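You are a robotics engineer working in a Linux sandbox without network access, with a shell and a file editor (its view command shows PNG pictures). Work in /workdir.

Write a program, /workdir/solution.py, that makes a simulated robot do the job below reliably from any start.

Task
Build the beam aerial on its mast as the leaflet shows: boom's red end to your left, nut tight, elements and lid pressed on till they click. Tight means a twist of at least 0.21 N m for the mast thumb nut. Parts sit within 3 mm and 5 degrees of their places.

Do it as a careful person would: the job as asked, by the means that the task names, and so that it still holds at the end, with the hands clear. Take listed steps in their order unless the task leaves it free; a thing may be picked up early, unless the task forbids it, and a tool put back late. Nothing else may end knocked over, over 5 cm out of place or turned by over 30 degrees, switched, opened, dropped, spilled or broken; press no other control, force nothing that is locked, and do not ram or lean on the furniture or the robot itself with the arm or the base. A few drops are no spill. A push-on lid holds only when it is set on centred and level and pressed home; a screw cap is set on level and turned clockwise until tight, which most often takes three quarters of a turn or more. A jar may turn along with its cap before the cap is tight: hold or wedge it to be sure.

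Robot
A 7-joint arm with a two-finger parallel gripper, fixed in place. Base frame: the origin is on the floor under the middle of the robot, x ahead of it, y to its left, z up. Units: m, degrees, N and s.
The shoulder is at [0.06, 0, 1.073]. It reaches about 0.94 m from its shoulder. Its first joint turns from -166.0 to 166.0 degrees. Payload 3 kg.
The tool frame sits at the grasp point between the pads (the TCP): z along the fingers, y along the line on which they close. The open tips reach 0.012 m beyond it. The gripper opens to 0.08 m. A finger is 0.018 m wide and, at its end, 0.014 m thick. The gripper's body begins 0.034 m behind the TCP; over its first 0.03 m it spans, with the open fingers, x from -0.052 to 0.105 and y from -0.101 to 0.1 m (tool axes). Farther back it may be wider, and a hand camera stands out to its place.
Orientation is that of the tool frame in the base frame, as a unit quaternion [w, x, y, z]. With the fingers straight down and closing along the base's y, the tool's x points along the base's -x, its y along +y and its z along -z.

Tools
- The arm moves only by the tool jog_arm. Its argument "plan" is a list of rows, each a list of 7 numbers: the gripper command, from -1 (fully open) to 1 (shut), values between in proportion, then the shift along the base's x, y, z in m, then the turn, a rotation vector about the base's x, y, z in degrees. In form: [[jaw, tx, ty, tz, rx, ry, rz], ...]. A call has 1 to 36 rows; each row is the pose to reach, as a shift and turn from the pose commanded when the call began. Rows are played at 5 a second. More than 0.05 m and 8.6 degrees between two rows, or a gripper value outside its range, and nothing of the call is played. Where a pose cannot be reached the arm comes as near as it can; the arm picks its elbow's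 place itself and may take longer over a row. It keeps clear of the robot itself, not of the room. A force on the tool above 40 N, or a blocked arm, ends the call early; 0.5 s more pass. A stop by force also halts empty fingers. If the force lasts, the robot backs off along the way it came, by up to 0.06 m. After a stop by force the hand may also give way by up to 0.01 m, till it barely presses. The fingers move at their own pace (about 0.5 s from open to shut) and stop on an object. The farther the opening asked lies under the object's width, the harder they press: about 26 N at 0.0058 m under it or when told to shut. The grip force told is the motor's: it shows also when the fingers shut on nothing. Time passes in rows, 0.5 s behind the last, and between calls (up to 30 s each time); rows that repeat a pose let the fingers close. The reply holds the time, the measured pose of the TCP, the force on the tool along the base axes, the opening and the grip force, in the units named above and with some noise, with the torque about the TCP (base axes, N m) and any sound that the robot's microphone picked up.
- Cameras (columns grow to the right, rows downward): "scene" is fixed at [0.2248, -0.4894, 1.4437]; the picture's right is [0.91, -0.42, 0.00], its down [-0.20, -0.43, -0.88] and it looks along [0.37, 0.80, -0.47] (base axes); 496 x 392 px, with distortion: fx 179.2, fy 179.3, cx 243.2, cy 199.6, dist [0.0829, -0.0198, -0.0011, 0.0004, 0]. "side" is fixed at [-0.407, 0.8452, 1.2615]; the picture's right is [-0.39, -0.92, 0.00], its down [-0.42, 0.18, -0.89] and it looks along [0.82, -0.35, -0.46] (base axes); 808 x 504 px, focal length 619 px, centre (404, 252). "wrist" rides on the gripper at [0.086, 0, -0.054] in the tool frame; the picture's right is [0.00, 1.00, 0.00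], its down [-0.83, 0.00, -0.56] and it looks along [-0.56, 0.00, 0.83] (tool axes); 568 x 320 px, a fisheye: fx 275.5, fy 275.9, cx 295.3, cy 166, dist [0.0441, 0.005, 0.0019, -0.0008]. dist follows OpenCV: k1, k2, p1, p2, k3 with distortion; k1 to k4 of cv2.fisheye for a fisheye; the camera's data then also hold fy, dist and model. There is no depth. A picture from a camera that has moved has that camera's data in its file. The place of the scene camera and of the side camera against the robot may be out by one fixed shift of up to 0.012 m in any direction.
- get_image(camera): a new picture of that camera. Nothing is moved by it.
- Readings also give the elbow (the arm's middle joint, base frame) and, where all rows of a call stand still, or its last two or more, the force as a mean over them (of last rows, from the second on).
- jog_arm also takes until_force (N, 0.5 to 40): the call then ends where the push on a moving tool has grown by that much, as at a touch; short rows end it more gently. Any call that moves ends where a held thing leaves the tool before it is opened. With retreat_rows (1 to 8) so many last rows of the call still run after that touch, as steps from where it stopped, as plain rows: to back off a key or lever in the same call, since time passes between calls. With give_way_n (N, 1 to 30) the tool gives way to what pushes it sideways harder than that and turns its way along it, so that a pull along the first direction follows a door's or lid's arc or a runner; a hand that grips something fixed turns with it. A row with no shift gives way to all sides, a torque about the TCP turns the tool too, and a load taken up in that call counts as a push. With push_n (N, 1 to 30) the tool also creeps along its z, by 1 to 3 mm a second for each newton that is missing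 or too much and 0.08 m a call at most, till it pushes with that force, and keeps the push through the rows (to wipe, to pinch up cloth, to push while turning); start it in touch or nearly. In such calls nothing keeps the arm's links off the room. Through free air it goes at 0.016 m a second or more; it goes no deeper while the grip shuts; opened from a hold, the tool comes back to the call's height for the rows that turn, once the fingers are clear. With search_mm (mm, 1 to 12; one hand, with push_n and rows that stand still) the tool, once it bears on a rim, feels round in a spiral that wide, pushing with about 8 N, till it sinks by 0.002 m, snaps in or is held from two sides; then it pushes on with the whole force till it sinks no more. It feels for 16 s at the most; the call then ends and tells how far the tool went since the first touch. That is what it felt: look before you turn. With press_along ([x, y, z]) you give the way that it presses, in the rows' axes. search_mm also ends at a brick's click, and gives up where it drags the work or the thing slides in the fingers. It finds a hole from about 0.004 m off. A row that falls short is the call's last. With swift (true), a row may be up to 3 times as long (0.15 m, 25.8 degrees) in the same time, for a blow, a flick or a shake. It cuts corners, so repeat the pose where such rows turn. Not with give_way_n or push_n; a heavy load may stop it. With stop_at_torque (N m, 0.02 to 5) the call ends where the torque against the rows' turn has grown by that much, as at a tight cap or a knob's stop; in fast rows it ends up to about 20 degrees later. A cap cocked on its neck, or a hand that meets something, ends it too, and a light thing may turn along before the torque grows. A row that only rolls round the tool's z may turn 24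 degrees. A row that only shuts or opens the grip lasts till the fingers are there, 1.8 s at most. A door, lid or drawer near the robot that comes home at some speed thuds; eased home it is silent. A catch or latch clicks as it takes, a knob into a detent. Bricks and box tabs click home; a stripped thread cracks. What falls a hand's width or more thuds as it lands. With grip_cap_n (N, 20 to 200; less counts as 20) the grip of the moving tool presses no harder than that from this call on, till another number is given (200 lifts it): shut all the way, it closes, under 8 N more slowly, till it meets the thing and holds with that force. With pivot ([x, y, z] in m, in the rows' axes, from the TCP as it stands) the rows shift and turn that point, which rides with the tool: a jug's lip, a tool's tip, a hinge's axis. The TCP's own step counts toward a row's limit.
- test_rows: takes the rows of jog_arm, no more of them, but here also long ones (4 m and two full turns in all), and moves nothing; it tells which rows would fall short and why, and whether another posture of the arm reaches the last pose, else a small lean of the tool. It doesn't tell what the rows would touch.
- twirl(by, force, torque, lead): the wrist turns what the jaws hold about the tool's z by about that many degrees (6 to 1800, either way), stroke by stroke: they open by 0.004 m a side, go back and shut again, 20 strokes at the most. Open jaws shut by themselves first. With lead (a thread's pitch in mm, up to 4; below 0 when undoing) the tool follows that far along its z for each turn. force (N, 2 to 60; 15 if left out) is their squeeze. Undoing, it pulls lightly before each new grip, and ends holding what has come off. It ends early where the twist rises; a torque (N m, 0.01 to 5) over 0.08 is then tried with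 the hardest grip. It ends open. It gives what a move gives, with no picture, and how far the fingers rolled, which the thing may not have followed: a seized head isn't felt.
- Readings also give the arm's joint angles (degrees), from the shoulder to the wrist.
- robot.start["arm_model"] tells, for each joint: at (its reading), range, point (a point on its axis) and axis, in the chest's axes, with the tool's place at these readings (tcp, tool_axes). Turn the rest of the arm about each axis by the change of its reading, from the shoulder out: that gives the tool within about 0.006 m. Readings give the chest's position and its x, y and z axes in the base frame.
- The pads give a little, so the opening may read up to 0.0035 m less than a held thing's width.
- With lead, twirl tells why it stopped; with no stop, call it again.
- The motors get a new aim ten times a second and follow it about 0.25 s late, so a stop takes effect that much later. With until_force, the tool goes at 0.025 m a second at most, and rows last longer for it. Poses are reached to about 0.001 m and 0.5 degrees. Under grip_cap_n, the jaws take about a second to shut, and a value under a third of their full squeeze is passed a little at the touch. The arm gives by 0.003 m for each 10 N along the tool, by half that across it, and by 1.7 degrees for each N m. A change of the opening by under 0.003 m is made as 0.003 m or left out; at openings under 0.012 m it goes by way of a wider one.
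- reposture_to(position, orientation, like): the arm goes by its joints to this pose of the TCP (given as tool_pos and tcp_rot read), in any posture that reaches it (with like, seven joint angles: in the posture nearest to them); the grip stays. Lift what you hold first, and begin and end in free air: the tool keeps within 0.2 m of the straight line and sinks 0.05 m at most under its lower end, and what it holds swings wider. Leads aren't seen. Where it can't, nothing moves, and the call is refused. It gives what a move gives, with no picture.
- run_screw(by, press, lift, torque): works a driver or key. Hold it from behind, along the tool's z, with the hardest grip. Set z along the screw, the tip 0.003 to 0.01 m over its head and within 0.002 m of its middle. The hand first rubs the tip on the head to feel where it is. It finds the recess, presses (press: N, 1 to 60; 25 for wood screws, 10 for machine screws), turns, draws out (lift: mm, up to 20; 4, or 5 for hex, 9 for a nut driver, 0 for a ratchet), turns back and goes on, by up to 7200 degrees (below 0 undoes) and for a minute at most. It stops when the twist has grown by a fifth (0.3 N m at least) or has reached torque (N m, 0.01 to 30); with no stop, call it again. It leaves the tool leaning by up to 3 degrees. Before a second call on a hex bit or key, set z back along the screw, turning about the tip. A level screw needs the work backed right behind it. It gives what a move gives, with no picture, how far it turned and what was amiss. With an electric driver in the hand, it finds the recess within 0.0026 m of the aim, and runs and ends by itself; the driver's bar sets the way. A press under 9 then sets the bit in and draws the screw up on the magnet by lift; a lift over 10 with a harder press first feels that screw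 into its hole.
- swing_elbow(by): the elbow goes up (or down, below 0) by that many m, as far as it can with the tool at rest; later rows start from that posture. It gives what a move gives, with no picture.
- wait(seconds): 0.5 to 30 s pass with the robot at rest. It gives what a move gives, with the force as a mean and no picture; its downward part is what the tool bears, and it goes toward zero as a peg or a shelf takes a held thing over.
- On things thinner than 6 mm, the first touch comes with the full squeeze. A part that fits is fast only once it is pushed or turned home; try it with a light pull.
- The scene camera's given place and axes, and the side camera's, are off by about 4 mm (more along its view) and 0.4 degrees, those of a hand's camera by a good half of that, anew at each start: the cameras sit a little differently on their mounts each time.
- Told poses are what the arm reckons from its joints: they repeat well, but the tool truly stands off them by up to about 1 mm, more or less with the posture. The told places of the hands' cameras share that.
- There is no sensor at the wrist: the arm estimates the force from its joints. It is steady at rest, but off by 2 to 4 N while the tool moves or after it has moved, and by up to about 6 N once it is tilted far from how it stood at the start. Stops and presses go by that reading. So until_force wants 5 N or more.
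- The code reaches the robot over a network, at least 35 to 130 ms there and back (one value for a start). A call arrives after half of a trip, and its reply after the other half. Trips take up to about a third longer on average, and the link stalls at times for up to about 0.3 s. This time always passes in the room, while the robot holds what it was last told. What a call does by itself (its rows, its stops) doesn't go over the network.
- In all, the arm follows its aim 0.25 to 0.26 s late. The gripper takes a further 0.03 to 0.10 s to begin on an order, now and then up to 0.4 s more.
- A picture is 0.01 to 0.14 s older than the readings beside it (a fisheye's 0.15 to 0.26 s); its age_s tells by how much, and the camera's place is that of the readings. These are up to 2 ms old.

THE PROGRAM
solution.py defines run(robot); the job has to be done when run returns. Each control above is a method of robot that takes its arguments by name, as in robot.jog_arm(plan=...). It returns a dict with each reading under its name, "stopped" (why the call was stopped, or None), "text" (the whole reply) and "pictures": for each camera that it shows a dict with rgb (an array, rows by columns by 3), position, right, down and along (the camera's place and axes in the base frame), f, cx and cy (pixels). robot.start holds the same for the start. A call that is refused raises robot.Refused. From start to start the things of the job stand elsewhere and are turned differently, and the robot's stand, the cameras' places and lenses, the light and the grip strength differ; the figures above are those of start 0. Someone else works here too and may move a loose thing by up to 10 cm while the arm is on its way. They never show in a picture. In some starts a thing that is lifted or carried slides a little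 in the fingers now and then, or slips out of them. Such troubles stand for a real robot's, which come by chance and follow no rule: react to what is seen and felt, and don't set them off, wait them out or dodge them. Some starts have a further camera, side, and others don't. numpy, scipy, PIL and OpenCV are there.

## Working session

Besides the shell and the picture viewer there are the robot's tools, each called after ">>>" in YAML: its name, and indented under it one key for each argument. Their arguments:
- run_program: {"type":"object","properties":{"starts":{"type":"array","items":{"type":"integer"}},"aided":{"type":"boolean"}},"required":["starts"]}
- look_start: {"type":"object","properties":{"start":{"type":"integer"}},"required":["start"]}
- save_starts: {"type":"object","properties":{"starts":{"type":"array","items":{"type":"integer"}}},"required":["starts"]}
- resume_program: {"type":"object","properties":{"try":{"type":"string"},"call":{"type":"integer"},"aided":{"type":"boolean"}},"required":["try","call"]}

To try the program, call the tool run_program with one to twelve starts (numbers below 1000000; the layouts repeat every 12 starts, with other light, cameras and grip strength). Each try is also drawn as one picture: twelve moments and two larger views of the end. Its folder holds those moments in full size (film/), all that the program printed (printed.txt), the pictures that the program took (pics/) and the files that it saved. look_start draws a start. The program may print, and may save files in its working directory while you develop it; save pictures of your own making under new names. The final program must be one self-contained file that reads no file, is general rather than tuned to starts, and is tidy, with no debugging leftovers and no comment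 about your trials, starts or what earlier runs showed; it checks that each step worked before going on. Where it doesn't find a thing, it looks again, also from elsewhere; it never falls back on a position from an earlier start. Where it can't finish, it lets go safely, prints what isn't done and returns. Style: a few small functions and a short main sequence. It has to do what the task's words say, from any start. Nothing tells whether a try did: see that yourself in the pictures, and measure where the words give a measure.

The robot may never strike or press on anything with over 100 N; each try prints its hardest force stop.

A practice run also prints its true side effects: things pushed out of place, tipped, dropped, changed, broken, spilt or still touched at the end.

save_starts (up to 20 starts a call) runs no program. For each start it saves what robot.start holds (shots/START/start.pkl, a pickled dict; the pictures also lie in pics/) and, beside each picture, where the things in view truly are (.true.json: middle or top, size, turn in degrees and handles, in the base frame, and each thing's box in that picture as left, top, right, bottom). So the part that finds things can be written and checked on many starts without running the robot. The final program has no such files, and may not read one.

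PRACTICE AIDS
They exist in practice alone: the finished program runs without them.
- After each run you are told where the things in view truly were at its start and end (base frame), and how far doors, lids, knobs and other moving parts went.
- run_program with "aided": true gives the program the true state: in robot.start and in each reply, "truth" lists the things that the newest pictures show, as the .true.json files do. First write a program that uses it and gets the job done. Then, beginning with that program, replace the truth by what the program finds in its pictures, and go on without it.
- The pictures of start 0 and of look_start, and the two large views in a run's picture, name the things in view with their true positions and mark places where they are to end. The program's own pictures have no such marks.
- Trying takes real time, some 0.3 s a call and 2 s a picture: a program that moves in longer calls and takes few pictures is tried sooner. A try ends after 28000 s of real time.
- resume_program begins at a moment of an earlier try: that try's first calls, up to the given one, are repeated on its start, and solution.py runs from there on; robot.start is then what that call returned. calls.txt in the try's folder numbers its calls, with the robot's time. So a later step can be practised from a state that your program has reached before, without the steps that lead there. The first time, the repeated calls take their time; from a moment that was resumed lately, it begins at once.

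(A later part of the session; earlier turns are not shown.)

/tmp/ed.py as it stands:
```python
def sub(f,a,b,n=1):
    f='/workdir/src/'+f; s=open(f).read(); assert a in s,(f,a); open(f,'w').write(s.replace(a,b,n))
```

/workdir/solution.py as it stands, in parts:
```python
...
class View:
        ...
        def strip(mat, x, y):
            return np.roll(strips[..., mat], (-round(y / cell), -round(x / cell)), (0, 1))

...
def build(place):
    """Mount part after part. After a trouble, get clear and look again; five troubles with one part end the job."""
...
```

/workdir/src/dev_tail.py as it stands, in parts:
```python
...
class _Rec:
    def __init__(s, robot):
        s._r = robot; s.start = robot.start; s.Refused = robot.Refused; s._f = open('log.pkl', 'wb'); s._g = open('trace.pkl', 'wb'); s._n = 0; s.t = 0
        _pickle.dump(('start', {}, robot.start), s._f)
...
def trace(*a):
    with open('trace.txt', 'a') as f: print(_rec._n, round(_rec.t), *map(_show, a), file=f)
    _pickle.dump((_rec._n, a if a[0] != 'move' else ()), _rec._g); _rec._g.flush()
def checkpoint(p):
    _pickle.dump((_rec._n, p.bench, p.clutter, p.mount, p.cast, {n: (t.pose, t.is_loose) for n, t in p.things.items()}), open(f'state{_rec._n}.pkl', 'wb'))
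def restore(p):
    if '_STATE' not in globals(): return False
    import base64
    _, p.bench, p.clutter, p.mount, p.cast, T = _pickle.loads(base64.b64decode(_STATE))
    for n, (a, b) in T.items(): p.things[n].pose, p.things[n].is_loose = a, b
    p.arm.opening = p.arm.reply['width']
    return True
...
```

```bash
cd /workdir && cat src/70_job.py; cat resume.sh; cat src/lab.py; cat /tmp/l.py /tmp/t.py /tmp/ed.py
```

```text
# ---------------------------------------------------------------- taking and setting down

TOUCH = 7


def take(place, move):
    """Go to the thing, look at it once more, grip it and lift it."""
    arm, thing, grip = place.arm, move.thing, move.grip
    planned, arm.opening = thing.pose, move.pick.opening
    place.travel(pose(move.pick.empty[-1]) @ planned @ grip.tool)
    view = place.picture()
    if not place.refit(thing, view) or gap(planned, thing.pose)[0] > 6 * MM:
        raise Trouble(f'the {thing.name} part is not where it was')
    place.check_neighbours(thing, thing.pose, view)
    tool = thing.pose @ grip.tool
    arm.move(*[tool @ shift(z=-25 * MM)] * 2, step=0.015)
    if not arm.move(tool, step=0.005, until_force=TOUCH + 2) and gap(arm.tool, tool)[0] > 2 * MM:
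        raise Trouble(f'the hand met something on its way to the {thing.name} part')
    arm.set_jaws(0.0)
    trace('grip', thing.name, arm.reply['width'] - grip.width, arm.reply['finger_force'], inverse(tool) @ arm.tool)
    if not -3.5 * MM < arm.reply['width'] - grip.width < 1.5 * MM:
        arm.opening = move.pick.opening
        raise Trouble(f'the fingers missed the {thing.name} part')
    x, _, z = apply(inverse(arm.tool), tool[:3, 3])
    place.held, place.load, place.origin = thing, shift(x, 0, z) @ inverse(grip.tool), thing.pose
    place.refit(thing, place.picture())
    if not arm.move(*(pose(way) @ arm.tool for way in move.pick.loaded), step=0.012):
        raise Trouble(f'the {thing.name} part was caught on something')


def let_go(place, opening, way):
    place.items()
    place.held = None
    place.arm.set_jaws(opening)
    place.arm.move(pose(way) @ place.arm.tool, step=0.015)


def put(place, goal):
    """Lower the held thing onto the table."""
    tool = goal @ inverse(place.load)
    place.arm.move(*[shift(z=25 * MM) @ tool] * 2, step=0.012)
    place.arm.move(shift(z=-1 * MM) @ tool, step=0.004, until_force=TOUCH)
    trace('down', place.held.name, place.arm.stopped is not None, pose(place.arm.tool[:3, 3] - tool[:3, 3]))


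def set_down(place, move):
    place.travel(shift(z=STANDOFF) @ move.goal @ inverse(place.load))
    view = place.picture()
    place.check_neighbours(move.thing, move.goal, view)
    place.refit_load(view)
    put(place, move.goal)
    let_go(place, move.place.opening, move.place.empty[-1])
    move.thing.pose = move.goal
    if not place.refit(move.thing, place.picture()):
        raise Trouble(f'the {move.thing.name} part did not stay as it was set down')


def get_clear(place):
    """After a trouble: lay what is still held back where it came from, and take the hand away."""
    arm = place.arm
    if place.held and arm.reply['width'] > 5 * MM:
        with contextlib.suppress(Trouble):
            arm.move(shift(z=STANDOFF) @ arm.tool, step=0.005, until_force=15)
            place.travel(shift(z=STANDOFF) @ place.origin @ inverse(place.load))
            put(place, place.origin)
    let_go(place, max(arm.opening, arm.reply['width'] + 4 * MM), -STANDOFF * arm.tool[:3, 2])


# ---------------------------------------------------------------- mounting

def fit_on(place, move, hover, force, is_home):
    """Line the held part up over its seat by sight, lower it, and feel it in; three tries.

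    is_home tells from the part's height over its seat whether it went in.
    """
    arm, thing = place.arm, move.thing
    about = inverse(thing.seat) @ move.goal
    place.travel(shift(z=STANDOFF) @ move.goal @ inverse(place.load))
    for _ in range(3):
        for _ in range(2):
            view = place.picture()
            place.refit_load(view)
            place.refit(thing.host, view, FLAT * (0.1, 0.1, 1, 1, 1, 0.02))
            arm.move(*[shift(z=hover) @ thing.seat @ about @ inverse(place.load)] * 2, step=0.01)
        seat = thing.seat @ about
        arm.move(seat @ inverse(place.load), step=0.002, until_force=TOUCH)
        trace('touch', thing.name, (arm.tool @ place.load - seat)[2, 3])
        arm.jog(*[STILL] * 5, push_n=force, search_mm=4, press_along=[0, 0, -1])
        height = (arm.tool @ place.load - seat)[2, 3]
        trace('search', thing.name, height, np.array(arm.reply.get('the tool went since the first touch', 0)) * 1e3, arm.reply.get('heard'), (arm.stopped or '')[17:50])
        if is_home(height):
            return seat
        if not arm.move(shift(z=hover + 2 * MM - height) @ arm.tool, step=0.003, until_force=15):
            break
    raise Trouble(f'the {thing.name} part did not go onto its seat')


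def mount_boom(place, move):
    return fit_on(place, move, 30 * MM, 10, lambda height: height < 3 * MM)


def mount_nut(place, move):
    """Set the nut on the stud's thread, run it down, and pull it tight."""
    arm = place.arm
    seat = fit_on(place, move, 15 * MM, 10, lambda height: height < 9 * MM)
    grip_point, place.held = (seat @ inverse(place.load))[:3, 3], None

    def twirl(by, torque):
        arm.note(arm.robot.twirl(by=by, force=20, torque=torque, lead=1.0))
        arm.opening = max(arm.reply['width'], move.place.opening)
        trace('twirl', torque, arm.reply['fingers rolled'], arm.stopped, pose(arm.tool[:3, 3] - grip_point))
        if 'nothing' in (arm.stopped or ''):
            raise Trouble('the nut fell off the stud')
        return 'torque' in (arm.stopped or '')

    for _ in range(5):
        if twirl(1080, 0.12):
            break
        arm.move(shift(z=grip_point[2] + 4 * MM - arm.tool[2, 3]) @ arm.tool, step=0.003, until_force=TOUCH)
    if not any(twirl(60, torque) for torque in (0.3, 0.26, 0.22)):
        raise Trouble('the nut did not come tight')
    return seat


def press_on(place, move):
    clicks = place.arm.clicks
    return fit_on(place, move, 14 * MM, 25, lambda height: place.arm.clicks > clicks and height < 5 * MM)


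def carry_out(place, move):
    take(place, move)
    if not move.mounts:
        return set_down(place, move)
    seat = {'boom': mount_boom, 'nut': mount_nut}.get(move.thing.name, press_on)(place, move)
    move.thing.is_loose = False
    let_go(place, max(move.place.opening, place.arm.opening), move.place.empty[-1])
    move.thing.pose = seat


# ---------------------------------------------------------------- the job

def build(place):
    """Mount part after part. After a trouble, get clear and look again; five troubles with one part end the job."""
    troubles, must_look = collections.Counter(), not restore(place)
    while todo := place.planner.todo:
        try:
            if must_look:
                place.survey()
            checkpoint(place)
            move = place.planner.next_move()
            trace('move', move)
            carry_out(place, move)
            place.is_fresh = must_look = False
        except (Trouble, place.arm.robot.Refused) as trouble:
            print(f'{trouble}; looking again')
            trace('TROUBLE', trouble)
            get_clear(place)
            troubles[todo[0]] += 1
            must_look = True
            if troubles[todo[0]] == 5:
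                return


def run(robot):
    place = Workplace(robot)
    build(place)
    place.arm.move(within_reach(shift(z=0.08) @ place.arm.tool))
    left = [thing.name for thing in place.planner.todo]
    print('Not mounted: ' + ', '.join(left) if left else 'The aerial is built.')
#!/bin/bash
# resume.sh RUN CALL [extra files]: builds solution.py with the state that RUN had at that call
cd /workdir; r=$1; c=$2; shift; shift
echo "_STATE = '$(base64 -w0 runs/$r/state$c.pkl)'" > /tmp/state.py; ./build.sh /tmp/state.py "$@"
# offline helpers: exec the production pieces, load logs
import glob, pickle, sys, time
sys.path.insert(0,'/workdir/src')
for _f in sorted(glob.glob('/workdir/src/[0-9][0-9]_*.py')): exec(compile(open(_f).read(),_f,'exec'))
from sheet import sheet
np.set_printoptions(suppress=True,precision=3,linewidth=200)
def load(run):
    out=[]
    with open(f'/workdir/runs/{run}/log.pkl','rb') as f:
        while True:
            try: out.append(pickle.load(f))
            except Exception: return out
def views_of(log,cam='wrist'):
    V=[]; last=None
    for n,k,r in log:
        if 'tool_pos' in r: last=r
        if n=='get_image' and k['camera']==cam:
            tool=pose(last['tool_pos'],Rotation.from_quat(np.roll(last['tcp_rot'],-1)).as_matrix()); v=View(r['pictures'][cam],blockers=[(fingers(last['width']),tool)] if cam=='wrist' else ()); v.tool=tool; v.width=last['width']; v.truth=r.get('truth'); V.append(v)
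    return V
def truth_of(log):
    d={}
    for n,k,r in log:
        T=r.get('truth') or []
        for t in (T['things'] if isinstance(T,dict) else T): d[t['name']]=t
    return d
def bgr(v,g=.75): return (255*(v.rgb[...,::-1]/255.)**g).astype(np.uint8)
NAMES={'aerial boom':'boom','mast thumb nut':'nut','dipole lid':'lid','beam aerial leaflet':'leaflet'}
def truth_poses(T,things):
    P={}
    for k,t in T.items():
        n=NAMES.get(k,k.split()[0] if 'element' in k else None)
        if not n: continue
        th=things[n]; r=th.rests[1] if t['tilt']==90 and len(th.rests)>1 else th.rests[0]
        F=turn('z',t['yaw'])@r; c=np.array(t['centre']); m=apply(F,th.shape.middle)
        P[n]=shift(c[0]-m[0],c[1]-m[1],TABLE)@F
    return P
def draw(v,items,centre=None,w=284,h=160,sc=2):
    c=np.array([284,160]) if centre is None else v.project(np.array(centre))
    x0=int(np.clip(c[0]-w,0,v.rgb.shape[1]-2*w)); y0=int(np.clip(c[1]-h,0,v.rgb.shape[0]-2*h))
    im=cv2.resize(bgr(v)[y0:y0+2*h,x0:x0+2*w],None,fx=sc,fy=sc,interpolation=cv2.INTER_CUBIC)
    for sh,T in items:
        at=seen_outline(v,sh,T,items)[0]
        for q in (v.project(apply(T,at))-(x0,y0)+.5)*sc-.5: cv2.circle(im,(int(round(q[0])),int(round(q[1]))),1 if sc>2 else 0,(255,0,255),-1)
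    return im
def trace(*a): pass
def checkpoint(p): pass
def view_at(L,i,M=np.eye(4)):
    r=L[i-1][2]; tool=pose(r['tool_pos'],Rotation.from_quat(np.roll(r['tcp_rot'],-1)).as_matrix())
    v=View(L[i][2]['pictures']['wrist'],M,0,[(fingers(r['width']),tool)]); v.tool=tool; return v
def state(run,n): return pickle.load(open(f'/workdir/runs/{run}/state{n}.pkl','rb'))
exec(open('/workdir/src/lab.py').read())
L=load(sys.argv[1])
for i,(n,k,r) in enumerate(L):
    if int(sys.argv[2])<=i<=int(sys.argv[3]) and 'tool_pos' in r:
        print(i,n,{a:b for a,b in k.items() if a!='plan'},round(r['t'],1),(np.array(r['tool_pos'])-(0,0,TABLE))*1e3,r['wrist_force'],r['wrist_torque'][2],r['width'],r['joint angles'][6],(r['stopped'] or '')[:70],{a:b for a,b in r.items() if a not in ('t','tool_pos','tcp_rot','wrist_force','wrist_torque','width','finger_force','joint angles','stopped','text','pictures','truth','elbow','chest position','chest axes','stops so far','mean force','arm_model')})
exec(open('/workdir/src/lab.py').read())
# print changes of true places over a run
L=load(sys.argv[1]); last={}
for i,(n,k,r) in enumerate(L):
    T=r.get('truth') or []
    for t in (T['things'] if isinstance(T,dict) else T):
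        if len(sys.argv)>2 and not any(a in t['name'] for a in sys.argv[2:]): continue
        c=np.array(t['centre']); o=last.get(t['name'])
        if o is None and len(sys.argv)>2 or o is not None and np.linalg.norm(c-o)>.0025: print(i,t['name'],c,t.get('yaw'),t.get('tilt'))
        last[t['name']]=c
def sub(f,a,b,n=1):
    f='/workdir/src/'+f; s=open(f).read(); assert a in s,(f,a); open(f,'w').write(s.replace(a,b,n))
```

```bash
cd /workdir && python3 - <<'E'
exec(open('/tmp/ed.py').read())
sub('dev_tail.py',"    _pickle.dump((_rec._n, a if a[0] != 'move' else ()), _rec._g); _rec._g.flush()\n","")
sub('dev_tail.py'," s._g = open('trace.pkl', 'wb');","")
E
cat > src/strip.py <<'E'
# strips the development calls from the concatenated pieces (stdin -> stdout)
import re, sys
s = sys.stdin.read()
s = re.sub(r"^ *if [^\n]*:\n *trace\([^\n]*\)\n(?= *(if|elif|return|raise))", lambda m: '' if 'share < 0.4' in m.group(0) else m.group(0), s, flags=re.M)
s = re.sub(r"^ *(trace|checkpoint)\([^\n]*\)\n", '', s, flags=re.M)
s = s.replace('not restore(place)', 'True')
assert 'trace(' not in s and 'checkpoint' not in s and 'restore' not in s
sys.stdout.write(s)
E
cat > build.sh <<'E'
#!/bin/bash
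# build.sh [final] [extra files]: concatenates src/NN_*.py into solution.py; without "final" the recorder is appended
cd /workdir
if [ "$1" = final ]; then cat src/[0-9][0-9]_*.py | python3 src/strip.py > solution.py; else cat src/[0-9][0-9]_*.py "$@" src/dev_tail.py > solution.py; fi
python3 -m py_compile solution.py && wc -l solution.py
E
./build.sh final; ./build.sh; cat runs/015_start1/trace.txt | cut -c1-170
```

```text
0 solution.py
1330 solution.py
24 36 find black 0.53 [250.6 638.6 740. ][ -0.   -0.  -34.9]
24 36 find red 0.64 [462.7 347.6 749.8][ 112.    27.3 -112. ]
24 36 find orange 0.54 [200.3 728.1 749.8][-39.1  83.7  39.1]
24 36 find yellow 0.64 [345.4 576.6 740. ][  0.   -0.  -41.4]
24 36 find green 0.63 [142.4 652.6 740. ][ -0.  -0. -37.]
24 36 find blue 0.63 [404.  437.5 749.8][ 28.6  86.7 -28.6]
24 36 find purple 0.61 [270.8 580.8 740. ][ -0.   -0.  132.7]
24 36 find mast 0.69 [391.2 647.7 740. ][  0.   -0.  -45.1]
24 36 find leaflet 0.80 [498.7 703.3 740.9][  0.   -0.  -43.4]
24 36 find boom 0.74 [209.6 467.3 740. ][ -0.    0.  -47.3]
24 36 find nut 0.70 [510.4 579.6 740. ][ -0.    0.  -41.1]
24 36 find white 0.70 [355.  478.4 740. ][ -0.   -0.  123.9]
24 36 find black 0.56 [250.1 640.  740. ][  0.   -0.  -35.3]
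24 36 find red 0.67 [463.4 348.8 749.8][ 112.1   27.2 -112.1]
24 36 find orange 0.61 [199.2 729.5 749.8][-38.1  84.   38.1]
24 36 find yellow 0.69 [345.1 577.8 740. ][  0.   -0.  -41.7]
24 36 find green 0.69 [141.6 654.  740. ][ -0.   -0.  -36.7]
24 36 find blue 0.66 [404.3 438.7 749.8][ 28.9  86.6 -28.9]
24 36 find purple 0.71 [270.5 582.  740. ][ -0.   -0.  132.8]
24 36 find lid 0.66 [312.7 806.  740. ][-0.  -0.  57.5]
24 36 move nut rest 0 lean 0 0 w27 a96 open 41 41 cost 0.0 0.0
27 62 refit nut 0.61 70.60 [-0.3  0.1 -0. ][-0. -0.  0.]
30 66 grip nut -0.1mm 37.90 [-0.2  0.1  0.6][-0.2 -0.2 -0.2]
32 67 refit nut 0.39 57.80 [-1.   1.4 -0. ][-0.   0.   0.7]
36 72 refit nut 0.46 58.20 [0.1 0.  0.3][-0.4  0.  -0. ]
38 76 down nut True [ 0.7 -0.6  0.2][0. 0. 0.]
42 79 refit nut 0.58 70.60 [-0.1 -1.6 -0. ][-0. -0. -0.]
42 79 move lid rest 0 lean 30 30 w38 a120 open 52 52 cost 0.3 0.0
46 91 refit lid 0.85 91.60 [-0.5 -0.1 -0. ][ 0.   0.  -0.4]
49 95 grip lid -0.1mm 37.70 [-0.1  0.1  0.1][ 0.2 -0.3  0. ]
51 96 refit lid 0.67 80.60 [ 0.5  0.8 -0. ][ 0.  -0.  -0.2]
55 103 refit lid 0.54 79.60 [-1.  -0.5  0.1][ 0.1 -0.1 -0. ]
57 107 down lid True [-0.4  0.1  2.4][0. 0. 0.]
61 110 refit lid 0.75 91.60 [-0.6 -1.  -0. ][0.  0.  0.2]
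61 110 move boom MOUNT 0 lean 0 0 w15 a216 open 29 29 cost 0.0 0.0
64 115 refit boom 0.87 243.40 [ 0.1 -0.2  0. ][-0.   0.  -0.1]
67 120 grip boom -0.3mm 38.40 [-0.2 -0.1 -0.4][-0.  -0.1 -0.1]
69 121 refit boom 0.90 122.00 [ 0.2 -0.6 -0. ][ 0.   0.  -0.1]
73 126 refit boom 0.90 122.00 [0.1 0.  0. ][-0.  -0.1  0.1]
73 126 refit mast 0.98 66.60 [-0.  -0.3  0. ][-0.  0.  0.]
76 129 refit boom 0.89 121.00 [-0.1 -0.1 -0.1][ 0. -0. -0.]
76 129 refit mast 0.95 95.20 [-0.1 -0.1  0. ][0. 0. 0.]
78 134 touch boom 0.1mm
79 151 search boom -0.1mm [-0.1  0.1 -0.8] None 
81 154 move nut MOUNT 0 lean 0 0 w27 a88 open 41 41 cost 0.0 0.0
84 159 refit nut 0.62 70.60 [-0.3 -0.   0. ][-0.  -0.   1.6]
87 164 grip nut -0.3mm 38.10 [-0.3 -0.1  0.4][ 0.1 -0.1  0.3]
89 165 refit nut 0.48 57.40 [-1.4  0.1  0. ][-0.  -0.  -0.6]
93 171 refit nut 0.58 57.80 [0.2 0.4 0.3][-0.6 -0.3 -0. ]
93 171 refit boom 0.93 178.00 [-0.3  0.2  0. ][-0. -0. -0.]
96 174 refit nut 0.66 57.80 [-0.   0.1 -0.3][-0.2 -0.1 -0. ]
96 174 refit boom 0.84 139.00 [ 0.8 -0.1  0. ][0. 0. 0.]
98 176 touch nut 6.3mm
99 181 search nut 6.2mm [ 0.  -0.1 -0.1] None  it sank and bears again, or is h
100 244 twirl 0.12 1080.00 None [-0.4 -0.3  2.7][0. 0. 0.]
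102 304 twirl 0.12 910.00 None [-0.6  0.   0.3][0. 0. 0.]
104 338 twirl 0.12 191.00 the twist at the wrist rose to the torque asked for [-0.5 -0.2  3.4][0. 0. 0.]
105 350 twirl 0.30 1.00 the twist at the wrist rose to the torque asked for [-0.5 -0.3  3.3][0. 0. 0.]
107 353 move orange rest 1 lean 0 0 w25 a270 open 39 39 cost 0.0 0.0
110 358 refit orange 0.76 194.40 [-0.  -0.2 -0.3][-1.3 -0.   0. ]
113 362 grip orange 0.2mm 37.90 [-0.8  0.1  0.4][ 0.   0.3 -0. ]
115 363 refit orange 0.61 121.00 [-0.   1.1  0.1][0.1 0.  0. ]
119 369 refit orange 0.65 112.40 [-0.5 -0.8 -0.2][0.1 0.7 0. ]
121 373 down orange True [-0.2 -0.2  0.4][0. 0. 0.]
125 377 refit orange 0.77 193.40 [-0.   0.4 -0.6][ 0.2 -0.   0. ]
125 377 move white MOUNT 0 lean -10 -10 w20 a175 open 34 34 cost 0.0 1.3
128 383 refit white 0.74 188.40 [ 0.4 -0.6  0. ][-0.   0.  -0.2]
131 387 grip white -0.5mm 38.20 [-0.9  0.2  0. ][ 0.1 -0.1  0.3]
133 388 refit white 0.71 168.40 [ 1.1 -1.  -0. ][-0. -0.  0.]
137 394 refit white 0.75 169.40 [0.4 0.1 0.1][0.2 0.2 0. ]
137 394 refit boom 0.74 296.00 [-0.4  0.9  0. ][-0.   0.   0.1]
140 397 refit white 0.73 169.40 [-0.3  0.3  0.2][-0.1 -0.1 -0.1]
140 397 refit boom 0.74 268.00 [0.1 0.4 0. ][0.  0.  0.1]
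142 400 touch white 1.9mm
143 407 search white 0.3mm [ 0.  -0.4 -1.1] snap  it sank and bears again, or is h
145 409 move black MOUNT 0 lean -5 -5 w32 a192 open 46 38 cost 0.0 1.4
148 414 refit black 0.75 269.20 [-0.1 -0.4 -0. ][0.  0.  1.1]
151 418 grip black -0.4mm 37.90 [-0.2 -0.   0.1][0.1 0.1 0.1]
153 419 refit black 0.51 225.40 [-1.2  1.3  0. ][ 0.  -0.   0.1]
157 424 refit black 0.61 224.40 [-0.3 -0.2  0.1][-0.1 -0.1 -0.2]
157 424 refit boom 0.74 314.00 [-0.2 -0.6 -0. ][-0. -0. -0.]
160 427 refit black 0.62 225.40 [0.1 0.2 0.3][ 0.2  0.1 -0.1]
160 427 refit boom 0.64 242.60 [-0.1  0.4  0. ][-0.  0.  0.]
162 431 touch black 1.5mm
163 435 search black 0.4mm [ 0.  -0.3 -1.1] snap  it sank and bears again, or is h
165 438 move red rest 1 lean 0 0 w25 a270 open 39 39 cost 0.0 0.0
168 446 refit red 0.74 193.40 [ 0.  -0.5 -0.1][0. 0. 0.]
171 450 grip red 0.2mm 37.90 [-0.1  0.1  0. ][ 0.1  0.  -0.1]
173 451 refit red 0.64 174.00 [-0.  -1.  -0.8][ 0.3 -0.  -0. ]
177 457 refit red 0.76 184.40 [-0.5  0.9  1. ][-0.1 -1.1 -0.3]
179 461 down red True [-0.3  0.2  0.5][0. 0. 0.]
183 464 refit red 0.72 192.40 [-0.   0.6  0.4][ 0.9 -0.   0. ]
183 464 move red rest 1 lean 55 -35 w25 a59 open 39 39 cost 0.6 0.0
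187 477 refit red 0.70 206.40 [0.  0.2 0.6][-0.2  0.   0. ]
190 481 grip red -0.5mm 37.80 [ 0.6 -0.5 -0. ][-0.  -0.3  0. ]
192 482 refit red 0.62 128.80 [-0.   0.7 -0.3][-0.4 -0.   0. ]
196 491 refit red 0.60 134.20 [-0.1 -1.4 -1.2][-0.  -0.2 -0.1]
198 495 down red True [ 0.5 -0.2  0.8][0. 0. 0.]
202 498 refit red 0.81 204.40 [ 1.7 -0.1  0. ][-0.  -0.   0.5]
202 498 move red MOUNT 0 lean 0 0 w20 a198 open 34 23 cost 0.0 1.9
206 513 refit red 0.82 172.40 [-1.8  0.4  0. ][ 0. -0. -0.]
209 517 grip red -0.4mm 37.70 [-0.  -0.4  0.8][-0.1  0.   0. ]
211 518 refit red 0.72 133.40 [0.1 0.3 0. ][-0.  -0.   0.8]
215 525 refit red 0.68 141.40 [-1.1 -0.3 -0.5][-0.4 -0.4 -0.9]
215 525 refit boom 0.74 326.80 [ 0.2 -0.5  0. ][-0.  0. -0.]
218 528 refit red 0.71 142.40 [-0.4  0.2  0.2][-0.3 -0.2 -0.3]
218 528 refit boom 0.65 240.80 [-0.2  0.6  0. ][-0.  0.  0.]
220 530 touch red 12.5mm
221 536 search red 1.7mm [ -0.9  -1.5 -11. ] snap  it sank and bears again, or is h
223 538 move orange rest 1 lean -35 55 w25 a72 open 39 39 cost 0.0 0.1
226 548 refit orange 0.74 181.40 [-0.  -0.4 -0.8][-0.1 -0.   0. ]
229 552 grip orange -0.4mm 38.10 [ 0.   0.6 -0.3][-0.  -0.3 -0.2]
231 553 refit orange 0.72 150.40 [ 0.  -0.2 -2.8][-1.5  0.  -0. ]
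235 560 refit orange 0.76 128.00 [-0.9  0.   0.2][-0.  -1.2  0.2]
237 564 down orange False [-0.2  0.4 -1.1][0. 0. 0.]
241 567 refit orange 0.75 179.40 [-1.2  0.1  0. ][0.  0.  0.5]
241 567 move orange MOUNT 0 lean 0 0 w20 a198 open 34 23 cost 0.0 1.9
244 576 refit orange 0.72 170.40 [0.3 0.4 0. ][ 0.  -0.  -0.3]
247 580 grip orange -0.5mm 38.20 [-0.   0.5  0. ][0.  0.2 0.2]
249 581 refit orange 0.52 142.40 [-1.3  1.   0. ][ 0.  -0.   0.5]
253 587 refit orange 0.69 143.40 [-0.5 -1.3 -0.8][ 1.4 -0.2 -0.7]
253 587 refit boom 0.67 331.80 [ 0.1 -0.4  0. ][-0.  0. -0.]
256 590 refit orange 0.76 145.40 [ 0.3 -0.1 -0.2][-0.3  0.1 -0. ]
256 590 refit boom 0.72 260.00 [0.2 0.2 0. ][-0.  0.  0.]
258 594 touch orange 2.1mm
259 598 search orange 0.5mm [-0.2 -0.5 -1.1] snap  it sank and bears again, or is h
261 601 move yellow MOUNT 0 lean -5 -5 w20 a189 open 34 23 cost 0.0 1.9
264 605 refit yellow 0.68 166.80 [-0.3  0.1  0. ][ 0.  -0.   0.1]
267 610 grip yellow -0.5mm 37.40 [ 0.1  0.7 -0.2][ 0.  -0.   0.3]
269 611 refit yellow 0.54 148.40 [-1.1  0.9 -0. ][ 0.  -0.  -0.1]
273 616 refit yellow 0.77 148.40 [ 0.  -0.1  0.3][ 0. -0. -0.]
273 616 refit boom 0.72 290.00 [0.5 0.2 0. ][-0.  -0.  -0.1]
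276 618 refit yellow 0.75 147.40 [-0.3 -0.3 -0.1][-0.1 -0.1 -0.1]
276 618 refit boom 0.65 275.00 [-0.2 -0.1  0. ][-0.  -0.   0.1]
278 622 touch yellow 1.5mm
279 629 search yellow 0.5mm [-0.4 -0.1 -1.1] snap  it sank and bears again, or is h
281 631 move green MOUNT 0 lean 0 0 w20 a198 open 34 34 cost 0.0 1.4
284 638 refit green 0.80 163.80 [ 0.3 -0.   0. ][ 0.  -0.   1.4]
287 642 grip green -0.5mm 38.10 [ 0.1 -0.6  0. ][-0.   0.3 -0.2]
289 643 refit green 0.65 139.40 [-1.5  0.2  0. ][-0.  -0.   0.1]
293 649 refit green 0.73 139.40 [ 0.1 -0.1  0.1][ 0.7  0.1 -0.1]
293 649 refit boom 0.71 238.20 [ 0.1 -0.4  0. ][-0. -0. -0.]
296 652 refit green 0.74 139.40 [ 0.1 -0.1 -0.1][ 0.3 -0.  -0.2]
296 652 refit boom 0.67 214.60 [0.5 0.3 0. ][-0. -0.  0.]
298 656 touch green 1.6mm
299 662 search green 0.1mm [-0.5 -0.2 -1.1] snap  it sank and bears again, or is h
301 665 move blue rest 1 lean -35 55 w25 a72 open 39 39 cost 0.0 1.5
304 673 refit blue 0.86 170.40 [-0.  -0.1 -0.5][-0.1 -0.  -0. ]
307 677 grip blue -0.4mm 37.80 [ 0.3 -0.2 -0.2][-0.3  0.4  0.1]
309 678 refit blue 0.81 133.00 [-0.  -1.  -1.5][-1.7 -0.   0. ]
313 686 refit blue 0.73 113.00 [-0.5  0.3 -0. ][-0.1 -1.5  0.2]
315 689 down blue False [ 0.4  0.1 -1. ][0. 0. 0.]
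319 692 refit blue 0.77 168.40 [-0.4 -0.2  0. ][-0.   0.   1.7]
319 692 move blue MOUNT 0 lean 0 0 w20 a198 open 34 34 cost 0.0 1.4
322 700 refit blue 0.77 159.80 [0.2 0.7 0. ][-0.  -0.   0.3]
325 704 grip blue -0.4mm 38.20 [ 0.4 -0.5  0.2][ 0.1 -0.1 -0.1]
327 706 refit blue 0.57 134.40 [-1.2  0.5  0. ][0.  0.  0.1]
331 711 refit blue 0.70 135.40 [-0.1 -0.2  0.1][ 1.  -0.1 -0.1]
331 711 refit boom 0.72 183.80 [-0.7 -0.1  0. ][-0. -0. -0.]
334 714 refit blue 0.71 135.40 [ 0.  -0.2 -0.2][ 0.1 -0.  -0. ]
334 714 refit boom 0.72 154.20 [ 0.1 -0.1  0. ][-0. -0.  0.]
336 717 touch blue 0.6mm
337 724 search blue -0.3mm [-0.1 -0.3 -1.1] snap  it sank and bears again, or is h
339 726 move purple MOUNT 0 lean 0 0 w20 a198 open 34 34 cost 0.0 1.4
342 731 refit purple 0.82 157.80 [ 0.1 -0.2  0. ][-0.  -0.   0.8]
345 735 grip purple -0.4mm 38.30 [0.1 0.4 0.1][0.1 0.  0. ]
347 736 refit purple 0.67 137.40 [ 1.  -0.9  0. ][ 0. -0. -0.]
351 742 refit purple 0.69 134.40 [0.3 0.  0.4][-0.5  0.1 -0.1]
351 742 refit boom 0.70 127.60 [-0.5  0.2  0. ][-0. -0. -0.]
354 745 refit purple 0.74 134.40 [0.  0.2 0.1][-0.2 -0.  -0. ]
354 745 refit boom 0.69 97.20 [0.2 0.3 0. ][-0. -0. -0.]
356 748 touch purple 10.2mm
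357 755 search purple 0.5mm [-0.2 -0.6 -1.1] snap  it sank and bears again, or is h
359 758 move lid MOUNT 0 lean -5 -5 w38 a172 open 52 52 cost 0.0 0.0
362 765 refit lid 0.50 91.60 [ 0.6  0.  -0. ][ 0.  0. -0.]
365 769 grip lid -0.3mm 38.20 [-0.4 -0.2  0.3][-0.3 -0.2  0.1]
367 770 refit lid 0.71 79.60 [-0.4 -0.6 -0. ][-0.  -0.   0.2]
371 776 refit lid 0.83 79.60 [-0.1 -0.2 -0.2][ 0.  0. -0.]
371 776 refit black 0.67 306.40 [-0.  -1.1 -0. ][-0.   0.  -0.1]
374 779 refit lid 0.88 80.60 [-0.   0.2  0.1][-0. -0. -0.]
374 779 refit black 0.75 226.20 [-0.1  0.1 -0. ][-0.  -0.  -0.2]
376 782 touch lid 0.8mm
377 787 search lid -0.5mm [ 0.  -0.2 -1. ] snap  it sank and bears again, or is hTraceback (most recent call last):
  File "/workdir/src/strip.py", line 7, in <module>
    assert 'trace(' not in s and 'checkpoint' not in s and 'restore' not in s
           ^^^^^^^^^^^^^^^^^^^^^^^^^^^^^^^^^^^^^^^^^^^^^^^^^^^^^^^^^^^^^^^^^^
AssertionError
```

```bash
cd /workdir && cat src/[0-9][0-9]_*.py | python3 -c "
import re,sys
s=sys.stdin.read()
exec(open('src/strip.py').read().split('assert')[0].replace('s = sys.stdin.read()',''))
for l in s.split('\n'):
    if 'trace(' in l or 'checkpoint' in l or 'restore' in l: print(l)
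"; ./build.sh
```

```text
    cosine = (np.trace(a[:3, :3].T @ b[:3, :3]) - 1) / 2
1330 solution.py
```

>>> run_program:
  starts: [0,3,4,5,7,8]
  aided: true

```text
start 0: the program ran to its end; ended at 977 s after 494 calls; force stops 0; side effects: none; picture: runs/016_start0/film.png
truly, at the start (base frame, m): aerial boom middle [0.25, 0.528, 0.747], turned -45.0 degrees; mast thumb nut middle [0.513, 0.441, 0.747], turned -72.0 degrees; white reflector element middle [0.395, 0.514, 0.753], turned -51.0 degrees; black dipole element middle [0.266, 0.643, 0.757], turned -42.0 degrees; red director element middle [0.441, 0.353, 0.75], turned 104.0 degrees; orange director element middle [0.15, 0.743, 0.75], turned -179.0 degrees; yellow director element middle [0.341, 0.544, 0.753], turned -58.0 degrees; green director element middle [0.305, 0.778, 0.753], turned -53.0 degrees; blue director element middle [0.422, 0.63, 0.753], turned -39.0 degrees; purple director element middle [0.328, 0.619, 0.753], turned -61.0 degrees; dipole lid middle [0.231, 0.841, 0.746], turned -154.0 degrees; swab tube middle [0.544, 0.262, 0.783], turned -35.0 degrees; flux jar middle [0.605, 0.322, 0.764], turned -35.0 degrees
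truly, at the end (base frame, m): aerial boom middle [0.425, 0.685, 0.807], turned -44.0 degrees; mast thumb nut middle [0.428, 0.682, 0.822], turned -31.0 degrees; white reflector element middle [0.3, 0.807, 0.817], turned 136.0 degrees; black dipole element middle [0.333, 0.774, 0.821], turned -45.0 degrees; red director element middle [0.366, 0.742, 0.817], turned -44.0 degrees; orange director element middle [0.398, 0.712, 0.817], turned -44.0 degrees; yellow director element middle [0.458, 0.653, 0.817], turned -44.0 degrees; green director element middle [0.491, 0.621, 0.817], turned 136.0 degrees; blue director element middle [0.524, 0.589, 0.817], turned 136.0 degrees; purple director element middle [0.557, 0.557, 0.817], turned -44.0 degrees; dipole lid middle [0.333, 0.774, 0.836], turned -44.0 degrees; beam aerial leaflet middle [0.582, 0.844, 0.873], turned -34.0 degrees; blue test plug middle [0.152, 0.879, 0.746], turned -45.0 degrees; blue test plug middle [0.115, 0.915, 0.746], turned -45.0 degrees; blue test lead middle [0.048, 0.812, 0.743]; black test plug middle [0.077, 0.953, 0.746], turned -45.0 degrees
the part slipped out of the fingers; looking again
the part slipped out of the fingers; looking again
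The aerial is built.

start 3: the program ran to its end; ended at 1053 s after 574 calls; force stops 0; side effects: none; picture: runs/016_start3/film.png
truly, at the start (base frame, m): aerial boom middle [0.32, 0.425, 0.747], turned -41.0 degrees; mast thumb nut middle [0.667, 0.496, 0.747], turned -88.0 degrees; white reflector element middle [0.538, 0.443, 0.75], turned 145.0 degrees; black dipole element middle [0.376, 0.536, 0.757], turned -40.0 degrees; red director element middle [0.554, 0.306, 0.75], turned 143.0 degrees; orange director element middle [0.251, 0.664, 0.75], turned -48.0 degrees; yellow director element middle [0.469, 0.47, 0.75], turned -31.0 degrees; green director element middle [0.353, 0.628, 0.753], turned -25.0 degrees; blue director element middle [0.539, 0.372, 0.753], turned -42.0 degrees; purple director element middle [0.412, 0.497, 0.753], turned -50.0 degrees; dipole lid middle [0.478, 0.686, 0.746], turned 61.0 degrees; swab tube middle [0.651, 0.156, 0.783], turned -35.0 degrees; flux jar middle [0.711, 0.216, 0.764], turned -35.0 degrees
truly, at the end (base frame, m): aerial boom middle [0.532, 0.579, 0.807], turned -45.0 degrees; mast thumb nut middle [0.534, 0.576, 0.822], turned -63.0 degrees; white reflector element middle [0.408, 0.702, 0.818], turned 136.0 degrees; black dipole element middle [0.441, 0.67, 0.821], turned -45.0 degrees; red director element middle [0.473, 0.637, 0.817], turned 135.0 degrees; orange director element middle [0.504, 0.606, 0.817], turned 135.0 degrees; yellow director element middle [0.564, 0.547, 0.817], turned -45.0 degrees; green director element middle [0.596, 0.514, 0.817], turned 135.0 degrees; blue director element middle [0.629, 0.482, 0.817], turned -45.0 degrees; purple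 director element middle [0.661, 0.449, 0.817], turned -45.0 degrees; dipole lid middle [0.441, 0.67, 0.836], turned 135.0 degrees; blue test plug middle [0.258, 0.772, 0.746], turned -45.0 degrees; beam aerial leaflet middle [0.741, 0.711, 0.873], turned -51.0 degrees; blue test plug middle [0.221, 0.809, 0.746], turned -45.0 degrees; blue test lead middle [0.154, 0.706, 0.743]; black test plug middle [0.183, 0.847, 0.746], turned -45.0 degrees
the part slipped out of the fingers; looking again
the green part did not go onto its seat; looking again
The aerial is built.

start 4: the program ran to its end; ended at 1004 s after 504 calls; force stops 0; side effects: none; picture: runs/016_start4/film.png
truly, at the start (base frame, m): aerial boom middle [0.197, 0.5, 0.747], turned -44.0 degrees; mast thumb nut middle [0.568, 0.599, 0.747], turned 85.0 degrees; white reflector element middle [0.504, 0.482, 0.75], turned 24.0 degrees; black dipole element middle [0.309, 0.611, 0.757], turned 129.0 degrees; red director element middle [0.522, 0.323, 0.75], turned 78.0 degrees; orange director element middle [0.146, 0.675, 0.75], turned 119.0 degrees; yellow director element middle [0.388, 0.514, 0.753], turned -38.0 degrees; green director element middle [0.234, 0.635, 0.753], turned -57.0 degrees; blue director element middle [0.397, 0.43, 0.753], turned -43.0 degrees; purple director element middle [0.302, 0.512, 0.753], turned -28.0 degrees; dipole lid middle [0.414, 0.777, 0.746], turned -106.0 degrees; blue test lead middle [0.048, 0.741, 0.743]; black test lead middle [-0.026, 0.815, 0.743]; blue test plug middle [0.152, 0.808, 0.746], turned -45.0 degrees; blue test plug middle [0.115, 0.845, 0.746], turned -45.0 degrees
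truly, at the end (base frame, m): aerial boom middle [0.425, 0.614, 0.807], turned -45.0 degrees; mast thumb nut middle [0.428, 0.612, 0.822], turned 114.0 degrees; white reflector element middle [0.302, 0.738, 0.817], turned 135.0 degrees; black dipole element middle [0.334, 0.705, 0.821], turned 135.0 degrees; red director element middle [0.367, 0.673, 0.817], turned 135.0 degrees; orange director element middle [0.398, 0.641, 0.817], turned -45.0 degrees; yellow director element middle [0.457, 0.582, 0.817], turned -45.0 degrees; green director element middle [0.49, 0.55, 0.817], turned -45.0 degrees; blue director element middle [0.523, 0.517, 0.817], turned -45.0 degrees; purple director element middle [0.555, 0.485, 0.817], turned -45.0 degrees; dipole lid middle [0.463, 0.673, 0.746], turned -137.0 degrees; beam aerial leaflet middle [0.568, 0.848, 0.873], turned -42.0 degrees; alcohol bottle middle [0.665, 0.311, 0.789], turned -35.0 degrees
the part slipped out of the fingers; looking again
the hand cannot get at the lid part; looking again
the hand cannot get at the lid part; looking again
the hand cannot get at the lid part; looking again
the hand cannot get at the lid part; looking again
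the hand cannot get at the lid part; looking again
Not mounted: lid

start 5: the program ran to its end; ended at 1004 s after 520 calls; force stops 0; side effects: none; picture: runs/016_start5/film.png
truly, at the start (base frame, m): aerial boom middle [0.198, 0.483, 0.747], turned -43.0 degrees; mast thumb nut middle [0.567, 0.433, 0.747], turned 127.0 degrees; white reflector element middle [0.489, 0.57, 0.75], turned 54.0 degrees; black dipole element middle [0.233, 0.611, 0.757], turned -43.0 degrees; red director element middle [0.495, 0.377, 0.75], turned -177.0 degrees; orange director element middle [0.149, 0.785, 0.75], turned -81.0 degrees; yellow director element middle [0.37, 0.601, 0.753], turned -41.0 degrees; green director element middle [0.21, 0.656, 0.753], turned -47.0 degrees; blue director element middle [0.365, 0.44, 0.753], turned -59.0 degrees; purple director element middle [0.275, 0.516, 0.753], turned -70.0 degrees; dipole lid middle [0.303, 0.738, 0.746], turned -20.0 degrees; swab tube middle [0.509, 0.226, 0.783], turned -35.0 degrees; flux jar middle [0.569, 0.286, 0.764], turned -35.0 degrees; alcohol bottle middle [0.629, 0.346, 0.789], turned -35.0 degrees
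truly, at the end (base frame, m): aerial boom middle [0.39, 0.649, 0.807], turned -44.0 degrees; mast thumb nut middle [0.392, 0.647, 0.822], turned -133.0 degrees; white reflector element middle [0.264, 0.77, 0.817], turned 137.0 degrees; black dipole element middle [0.297, 0.738, 0.821], turned -43.0 degrees; red director element middle [0.331, 0.706, 0.817], turned 136.0 degrees; orange director element middle [0.362, 0.676, 0.817], turned 136.0 degrees; yellow director element middle [0.423, 0.618, 0.817], turned 137.0 degrees; green director element middle [0.456, 0.586, 0.817], turned -44.0 degrees; blue director element middle [0.489, 0.554, 0.817], turned -44.0 degrees; purple director element middle [0.523, 0.522, 0.817], turned -44.0 degrees; dipole lid middle [0.297, 0.738, 0.836], turned -43.0 degrees; beam aerial leaflet middle [0.46, 0.846, 0.873], turned -46.0 degrees; blue test plug middle [0.116, 0.843, 0.746], turned -45.0 degrees; blue test plug middle [0.08, 0.88, 0.746], turned -45.0 degrees; blue test lead middle [0.013, 0.777, 0.743]; black test plug middle [0.042, 0.917, 0.746], turned -45.0 degrees
the part slipped out of the fingers; looking again
the green part did not go onto its seat; looking again
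The aerial is built.

start 7: the program ran to its end; ended at 900 s after 430 calls; force stops 0; side effects: none; picture: runs/016_start7/film.png
truly, at the start (base frame, m): aerial boom middle [0.408, 0.377, 0.747], turned 3.0 degrees; mast thumb nut middle [0.691, 0.569, 0.747], turned 174.0 degrees; white reflector element middle [0.521, 0.582, 0.753], turned 4.0 degrees; black dipole element middle [0.317, 0.479, 0.757], turned 5.0 degrees; red director element middle [0.666, 0.456, 0.75], turned -166.0 degrees; orange director element middle [0.187, 0.565, 0.75], turned 25.0 degrees; yellow director element middle [0.447, 0.532, 0.75], turned -7.0 degrees; green director element middle [0.248, 0.503, 0.753], turned -2.0 degrees; blue director element middle [0.576, 0.61, 0.753], turned -9.0 degrees; purple director element middle [0.385, 0.495, 0.753], turned -4.0 degrees; dipole lid middle [0.274, 0.75, 0.746], turned -39.0 degrees
truly, at the end (base frame, m): aerial boom middle [0.417, 0.635, 0.807], turned 0.0 degrees; mast thumb nut middle [0.42, 0.635, 0.822], turned 149.0 degrees; white reflector element middle [0.242, 0.636, 0.817], turned -1.0 degrees; black dipole element middle [0.288, 0.636, 0.821], turned -1.0 degrees; red director element middle [0.334, 0.636, 0.817], turned -1.0 degrees; orange director element middle [0.378, 0.635, 0.817], turned -1.0 degrees; yellow director element middle [0.462, 0.635, 0.817], turned -1.0 degrees; green director element middle [0.508, 0.634, 0.817], turned 0.0 degrees; blue director element middle [0.554, 0.634, 0.817], turned 179.0 degrees; purple director element middle [0.6, 0.634, 0.817], turned -1.0 degrees; dipole lid middle [0.288, 0.636, 0.836], turned 179.0 degrees; blue test plug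 middle [0.086, 0.578, 0.746], turned 0.0 degrees; blue test plug middle [0.034, 0.578, 0.746], turned 0.0 degrees; beam aerial leaflet middle [0.551, 0.823, 0.873], turned -2.0 degrees; blue test lead middle [0.06, 0.458, 0.743]; black test plug middle [-0.019, 0.578, 0.746], turned 0.0 degrees
the lid part is not where it was; looking again
The aerial is built.

start 8: the program ran to its end; ended at 1182 s after 646 calls; force stops 0; side effects: none; picture: runs/016_start8/film.png
truly, at the start (base frame, m): aerial boom middle [0.476, 0.292, 0.747], turned -89.0 degrees; mast thumb nut middle [0.767, 0.025, 0.747], turned 46.0 degrees; white reflector element middle [0.63, 0.15, 0.75], turned 83.0 degrees; black dipole element middle [0.619, 0.319, 0.757], turned -93.0 degrees; red director element middle [0.508, -0.006, 0.75], turned 161.0 degrees; orange director element middle [0.665, 0.459, 0.75], turned -46.0 degrees; yellow director element middle [0.555, 0.242, 0.753], turned -99.0 degrees; green director element middle [0.554, 0.397, 0.753], turned -95.0 degrees; blue director element middle [0.642, 0.072, 0.75], turned 85.0 degrees; purple director element middle [0.666, 0.257, 0.75], turned 104.0 degrees; dipole lid middle [0.808, 0.46, 0.746], turned 110.0 degrees; blue test lead middle [0.558, 0.59, 0.743]
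truly, at the end (base frame, m): aerial boom middle [0.735, 0.233, 0.807], turned -89.0 degrees; mast thumb nut middle [0.735, 0.23, 0.822], turned 144.0 degrees; white reflector element middle [0.732, 0.408, 0.817], turned -89.0 degrees; black dipole element middle [0.733, 0.362, 0.821], turned -89.0 degrees; red director element middle [0.733, 0.316, 0.817], turned 91.0 degrees; orange director element middle [0.734, 0.272, 0.817], turned -89.0 degrees; yellow director element middle [0.736, 0.188, 0.817], turned -89.0 degrees; green director element middle [0.736, 0.142, 0.817], turned -89.0 degrees; blue director element middle [0.737, 0.096, 0.817], turned -89.0 degrees; purple director element middle [0.738, 0.05, 0.817], turned -89.0 degrees; dipole lid middle [0.808, 0.46, 0.746], turned 110.0 degrees; beam aerial leaflet middle [0.927, 0.189, 0.873], turned -92.0 degrees
the nut part has shifted in the fingers; looking again
the part slipped out of the fingers; looking again
the part slipped out of the fingers; looking again
the hand cannot get at the lid part; looking again
the hand cannot get at the lid part; looking again
the hand cannot get at the lid part; looking again
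the hand cannot get at the lid part; looking again
the hand cannot get at the lid part; looking again
Not mounted: lid
```

```bash
cd /workdir && sed -i "s/assert 'trace(' not in s/assert ' trace(' not in s/" src/strip.py; for s in 4 8; do echo == $s; grep -E "move|TROUBLE|lid|neighbour" runs/016_start$s/trace.txt | cut -c1-150 | head -70; done; python3 /tmp/t.py 016_start4 lid; python3 /tmp/t.py 016_start8 lid
```

```text
== 4
24 37 find lid 0.64 [413.1 778.4 740. ][-0. -0. 74.]
24 37 move white rest 1 lean 0 0 w25 a270 open 39 39 cost 0.0 0.0
42 81 move lid rest 0 lean 25 25 w38 a129 open 52 52 cost 1.5 0.0
45 91 refit lid 0.62 91.60 [ 0.1 -0.5 -0. ][-0.  -0.  -0.1]
48 95 grip lid -0.1mm 23.70 [0.3 0.3 0.7][ 0.2 -0.3  0. ]
50 97 refit lid 0.64 80.60 [-0.4  0.4 -0. ][ 0.  -0.  -0.2]
52 101 TROUBLE the part slipped out of the fingers
79 144 find lid 0.62 [462.4 673.7 740. ][ 0.   0.  43.4]
79 144 move boom MOUNT 0 lean 0 0 w15 a216 open 29 29 cost 0.0 0.0
99 186 move nut rest 0 lean 10 10 w27 a83 open 41 41 cost 0.0 0.0
119 221 move nut MOUNT 0 lean 0 0 w27 a88 open 41 41 cost 0.0 0.0
146 430 move white rest 1 lean -30 60 w25 a62 open 39 39 cost 0.0 0.3
164 456 move white MOUNT 0 lean -5 -5 w20 a189 open 34 34 cost 0.0 1.4
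184 491 move black MOUNT 0 lean -25 -25 w32 a152 open 46 38 cost 0.6 1.2
204 517 move red rest 1 lean 25 25 w25 a250 open 39 39 cost 0.0 0.0
222 543 move red rest 1 lean 55 -35 w25 a59 open 39 39 cost 0.0 0.0
240 572 move red MOUNT 0 lean 0 0 w20 a198 open 34 23 cost 0.0 1.9
261 611 move orange rest 1 lean 10 10 w25 a255 open 39 39 cost 0.0 0.0
279 638 move orange rest 1 lean 55 -35 w25 a59 open 39 39 cost 0.8 1.0
297 666 move orange MOUNT 0 lean 0 0 w20 a198 open 34 23 cost 0.0 1.9
317 701 move yellow MOUNT 0 lean 0 0 w20 a198 open 34 23 cost 0.0 1.9
337 733 move green MOUNT 0 lean 0 0 w20 a198 open 34 34 cost 0.0 1.4
357 767 move blue MOUNT 0 lean 0 0 w20 a198 open 34 34 cost 0.0 1.4
377 800 move purple MOUNT 0 lean 0 0 w20 a198 open 34 34 cost 0.0 1.4
397 833 TROUBLE the hand cannot get at the lid part
423 872 find lid 0.41 [588.  235.9 755.8][-37.7  84.1  37.7]
423 872 TROUBLE the hand cannot get at the lid part
449 914 find lid 0.37 [585.  237.7 755.8][-38.5  83.9  38.5]
449 914 TROUBLE the hand cannot get at the lid part
475 956 find lid 0.36 [667.1 315.  740. ][-0.   0.  73.6]
475 956 TROUBLE the hand cannot get at the lid part
501 998 find lid 0.40 [587.5 236.1 755.8][-38.   84.1  38. ]
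501 998 TROUBLE the hand cannot get at the lid part
== 8
24 35 find lid 0.72 [807.4 460.  740. ][  0.   0. -69.]
24 35 move nut rest 0 lean 0 0 w27 a96 open 41 41 cost 0.0 0.0
42 74 move boom MOUNT 0 lean 0 0 w15 a216 open 29 29 cost 0.0 0.0
62 118 move nut MOUNT 0 lean 0 0 w27 a88 open 41 41 cost 0.0 0.0
75 139 TROUBLE the nut part has shifted in the fingers
105 188 find lid 0.62 [807.5 460.1 740. ][  0.    0.  -69.1]
105 188 move nut MOUNT 0 lean 0 0 w27 a88 open 41 41 cost 0.0 0.0
131 395 move white rest 1 lean 5 5 w24 a71 open 38 38 cost 0.0 0.0
150 422 move white rest 1 lean -35 55 w25 a72 open 39 39 cost 0.5 1.3
169 455 move white MOUNT 0 lean -5 -5 w20 a189 open 34 34 cost 0.0 1.4
189 485 move black MOUNT 0 lean 0 0 w32 a198 open 46 38 cost 0.0 1.4
209 516 move red rest 1 lean 0 0 w25 a270 open 39 39 cost 0.0 0.0
229 548 move red rest 1 lean -35 55 w25 a72 open 39 39 cost 0.0 0.0
248 580 move red MOUNT 0 lean 0 0 w20 a198 open 34 23 cost 0.0 1.9
268 613 move purple rest 1 lean -10 -10 w24 a70 open 38 38 cost 0.0 0.0
286 634 move orange rest 1 lean 20 20 w25 a184 open 39 39 cost 0.0 0.0
295 649 TROUBLE the part slipped out of the fingers
321 687 find lid 0.53 [807.4 460.1 740. ][  0.    0.  -68.6]
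321 687 move orange rest 1 lean 0 0 w25 a270 open 39 39 cost 0.0 0.0
340 721 move orange rest 1 lean 55 -35 w25 a59 open 39 39 cost 0.0 1.5
358 746 move orange MOUNT 0 lean 0 0 w20 a198 open 34 23 cost 0.0 1.9
378 781 move yellow MOUNT 0 lean 0 0 w20 a198 open 34 23 cost 0.0 1.9
407 824 move green MOUNT 0 lean 0 0 w20 a198 open 34 34 cost 0.0 1.4
427 852 move blue rest 1 lean -5 -5 w24 a71 open 38 38 cost 0.0 0.0
437 866 TROUBLE the part slipped out of the fingers
463 902 find lid 0.52 [807.3 459.9 740. ][  0.    0.  -69.1]
463 902 move blue rest 1 lean -35 55 w25 a72 open 39 39 cost 0.0 0.0
481 932 move blue MOUNT 0 lean 0 0 w20 a198 open 34 34 cost 0.0 1.4
501 961 move purple rest 1 lean 55 -35 w25 a59 open 39 39 cost 0.7 1.4
519 990 move purple MOUNT 0 lean 0 0 w20 a198 open 34 34 cost 0.0 1.4
539 1024 TROUBLE the hand cannot get at the lid part
565 1060 find lid 0.54 [807.3 459.9 740. ][ -0.    0.  -69.1]
565 1060 TROUBLE the hand cannot get at the lid part
591 1099 find lid 0.55 [807.3 460.1 740. ][  0.    0.  -69.2]
591 1099 TROUBLE the hand cannot get at the lid part
617 1138 find lid 0.53 [807.5 460.1 740. ][  0.    0.  -68.8]
617 1138 TROUBLE the hand cannot get at the lid part
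643 1177 find lid 0.51 [807.4 460.  740. ][  0.    0.  -68.7]
643 1177 TROUBLE the hand cannot get at the lid part
0 dipole lid [0.414 0.777 0.746] -106.0 0
51 dipole lid [0.414 0.777 0.791] -106.0 0
52 dipole lid [0.463 0.673 0.746] -137.0 0
0 dipole lid [0.808 0.46  0.746] 110.0 0
```

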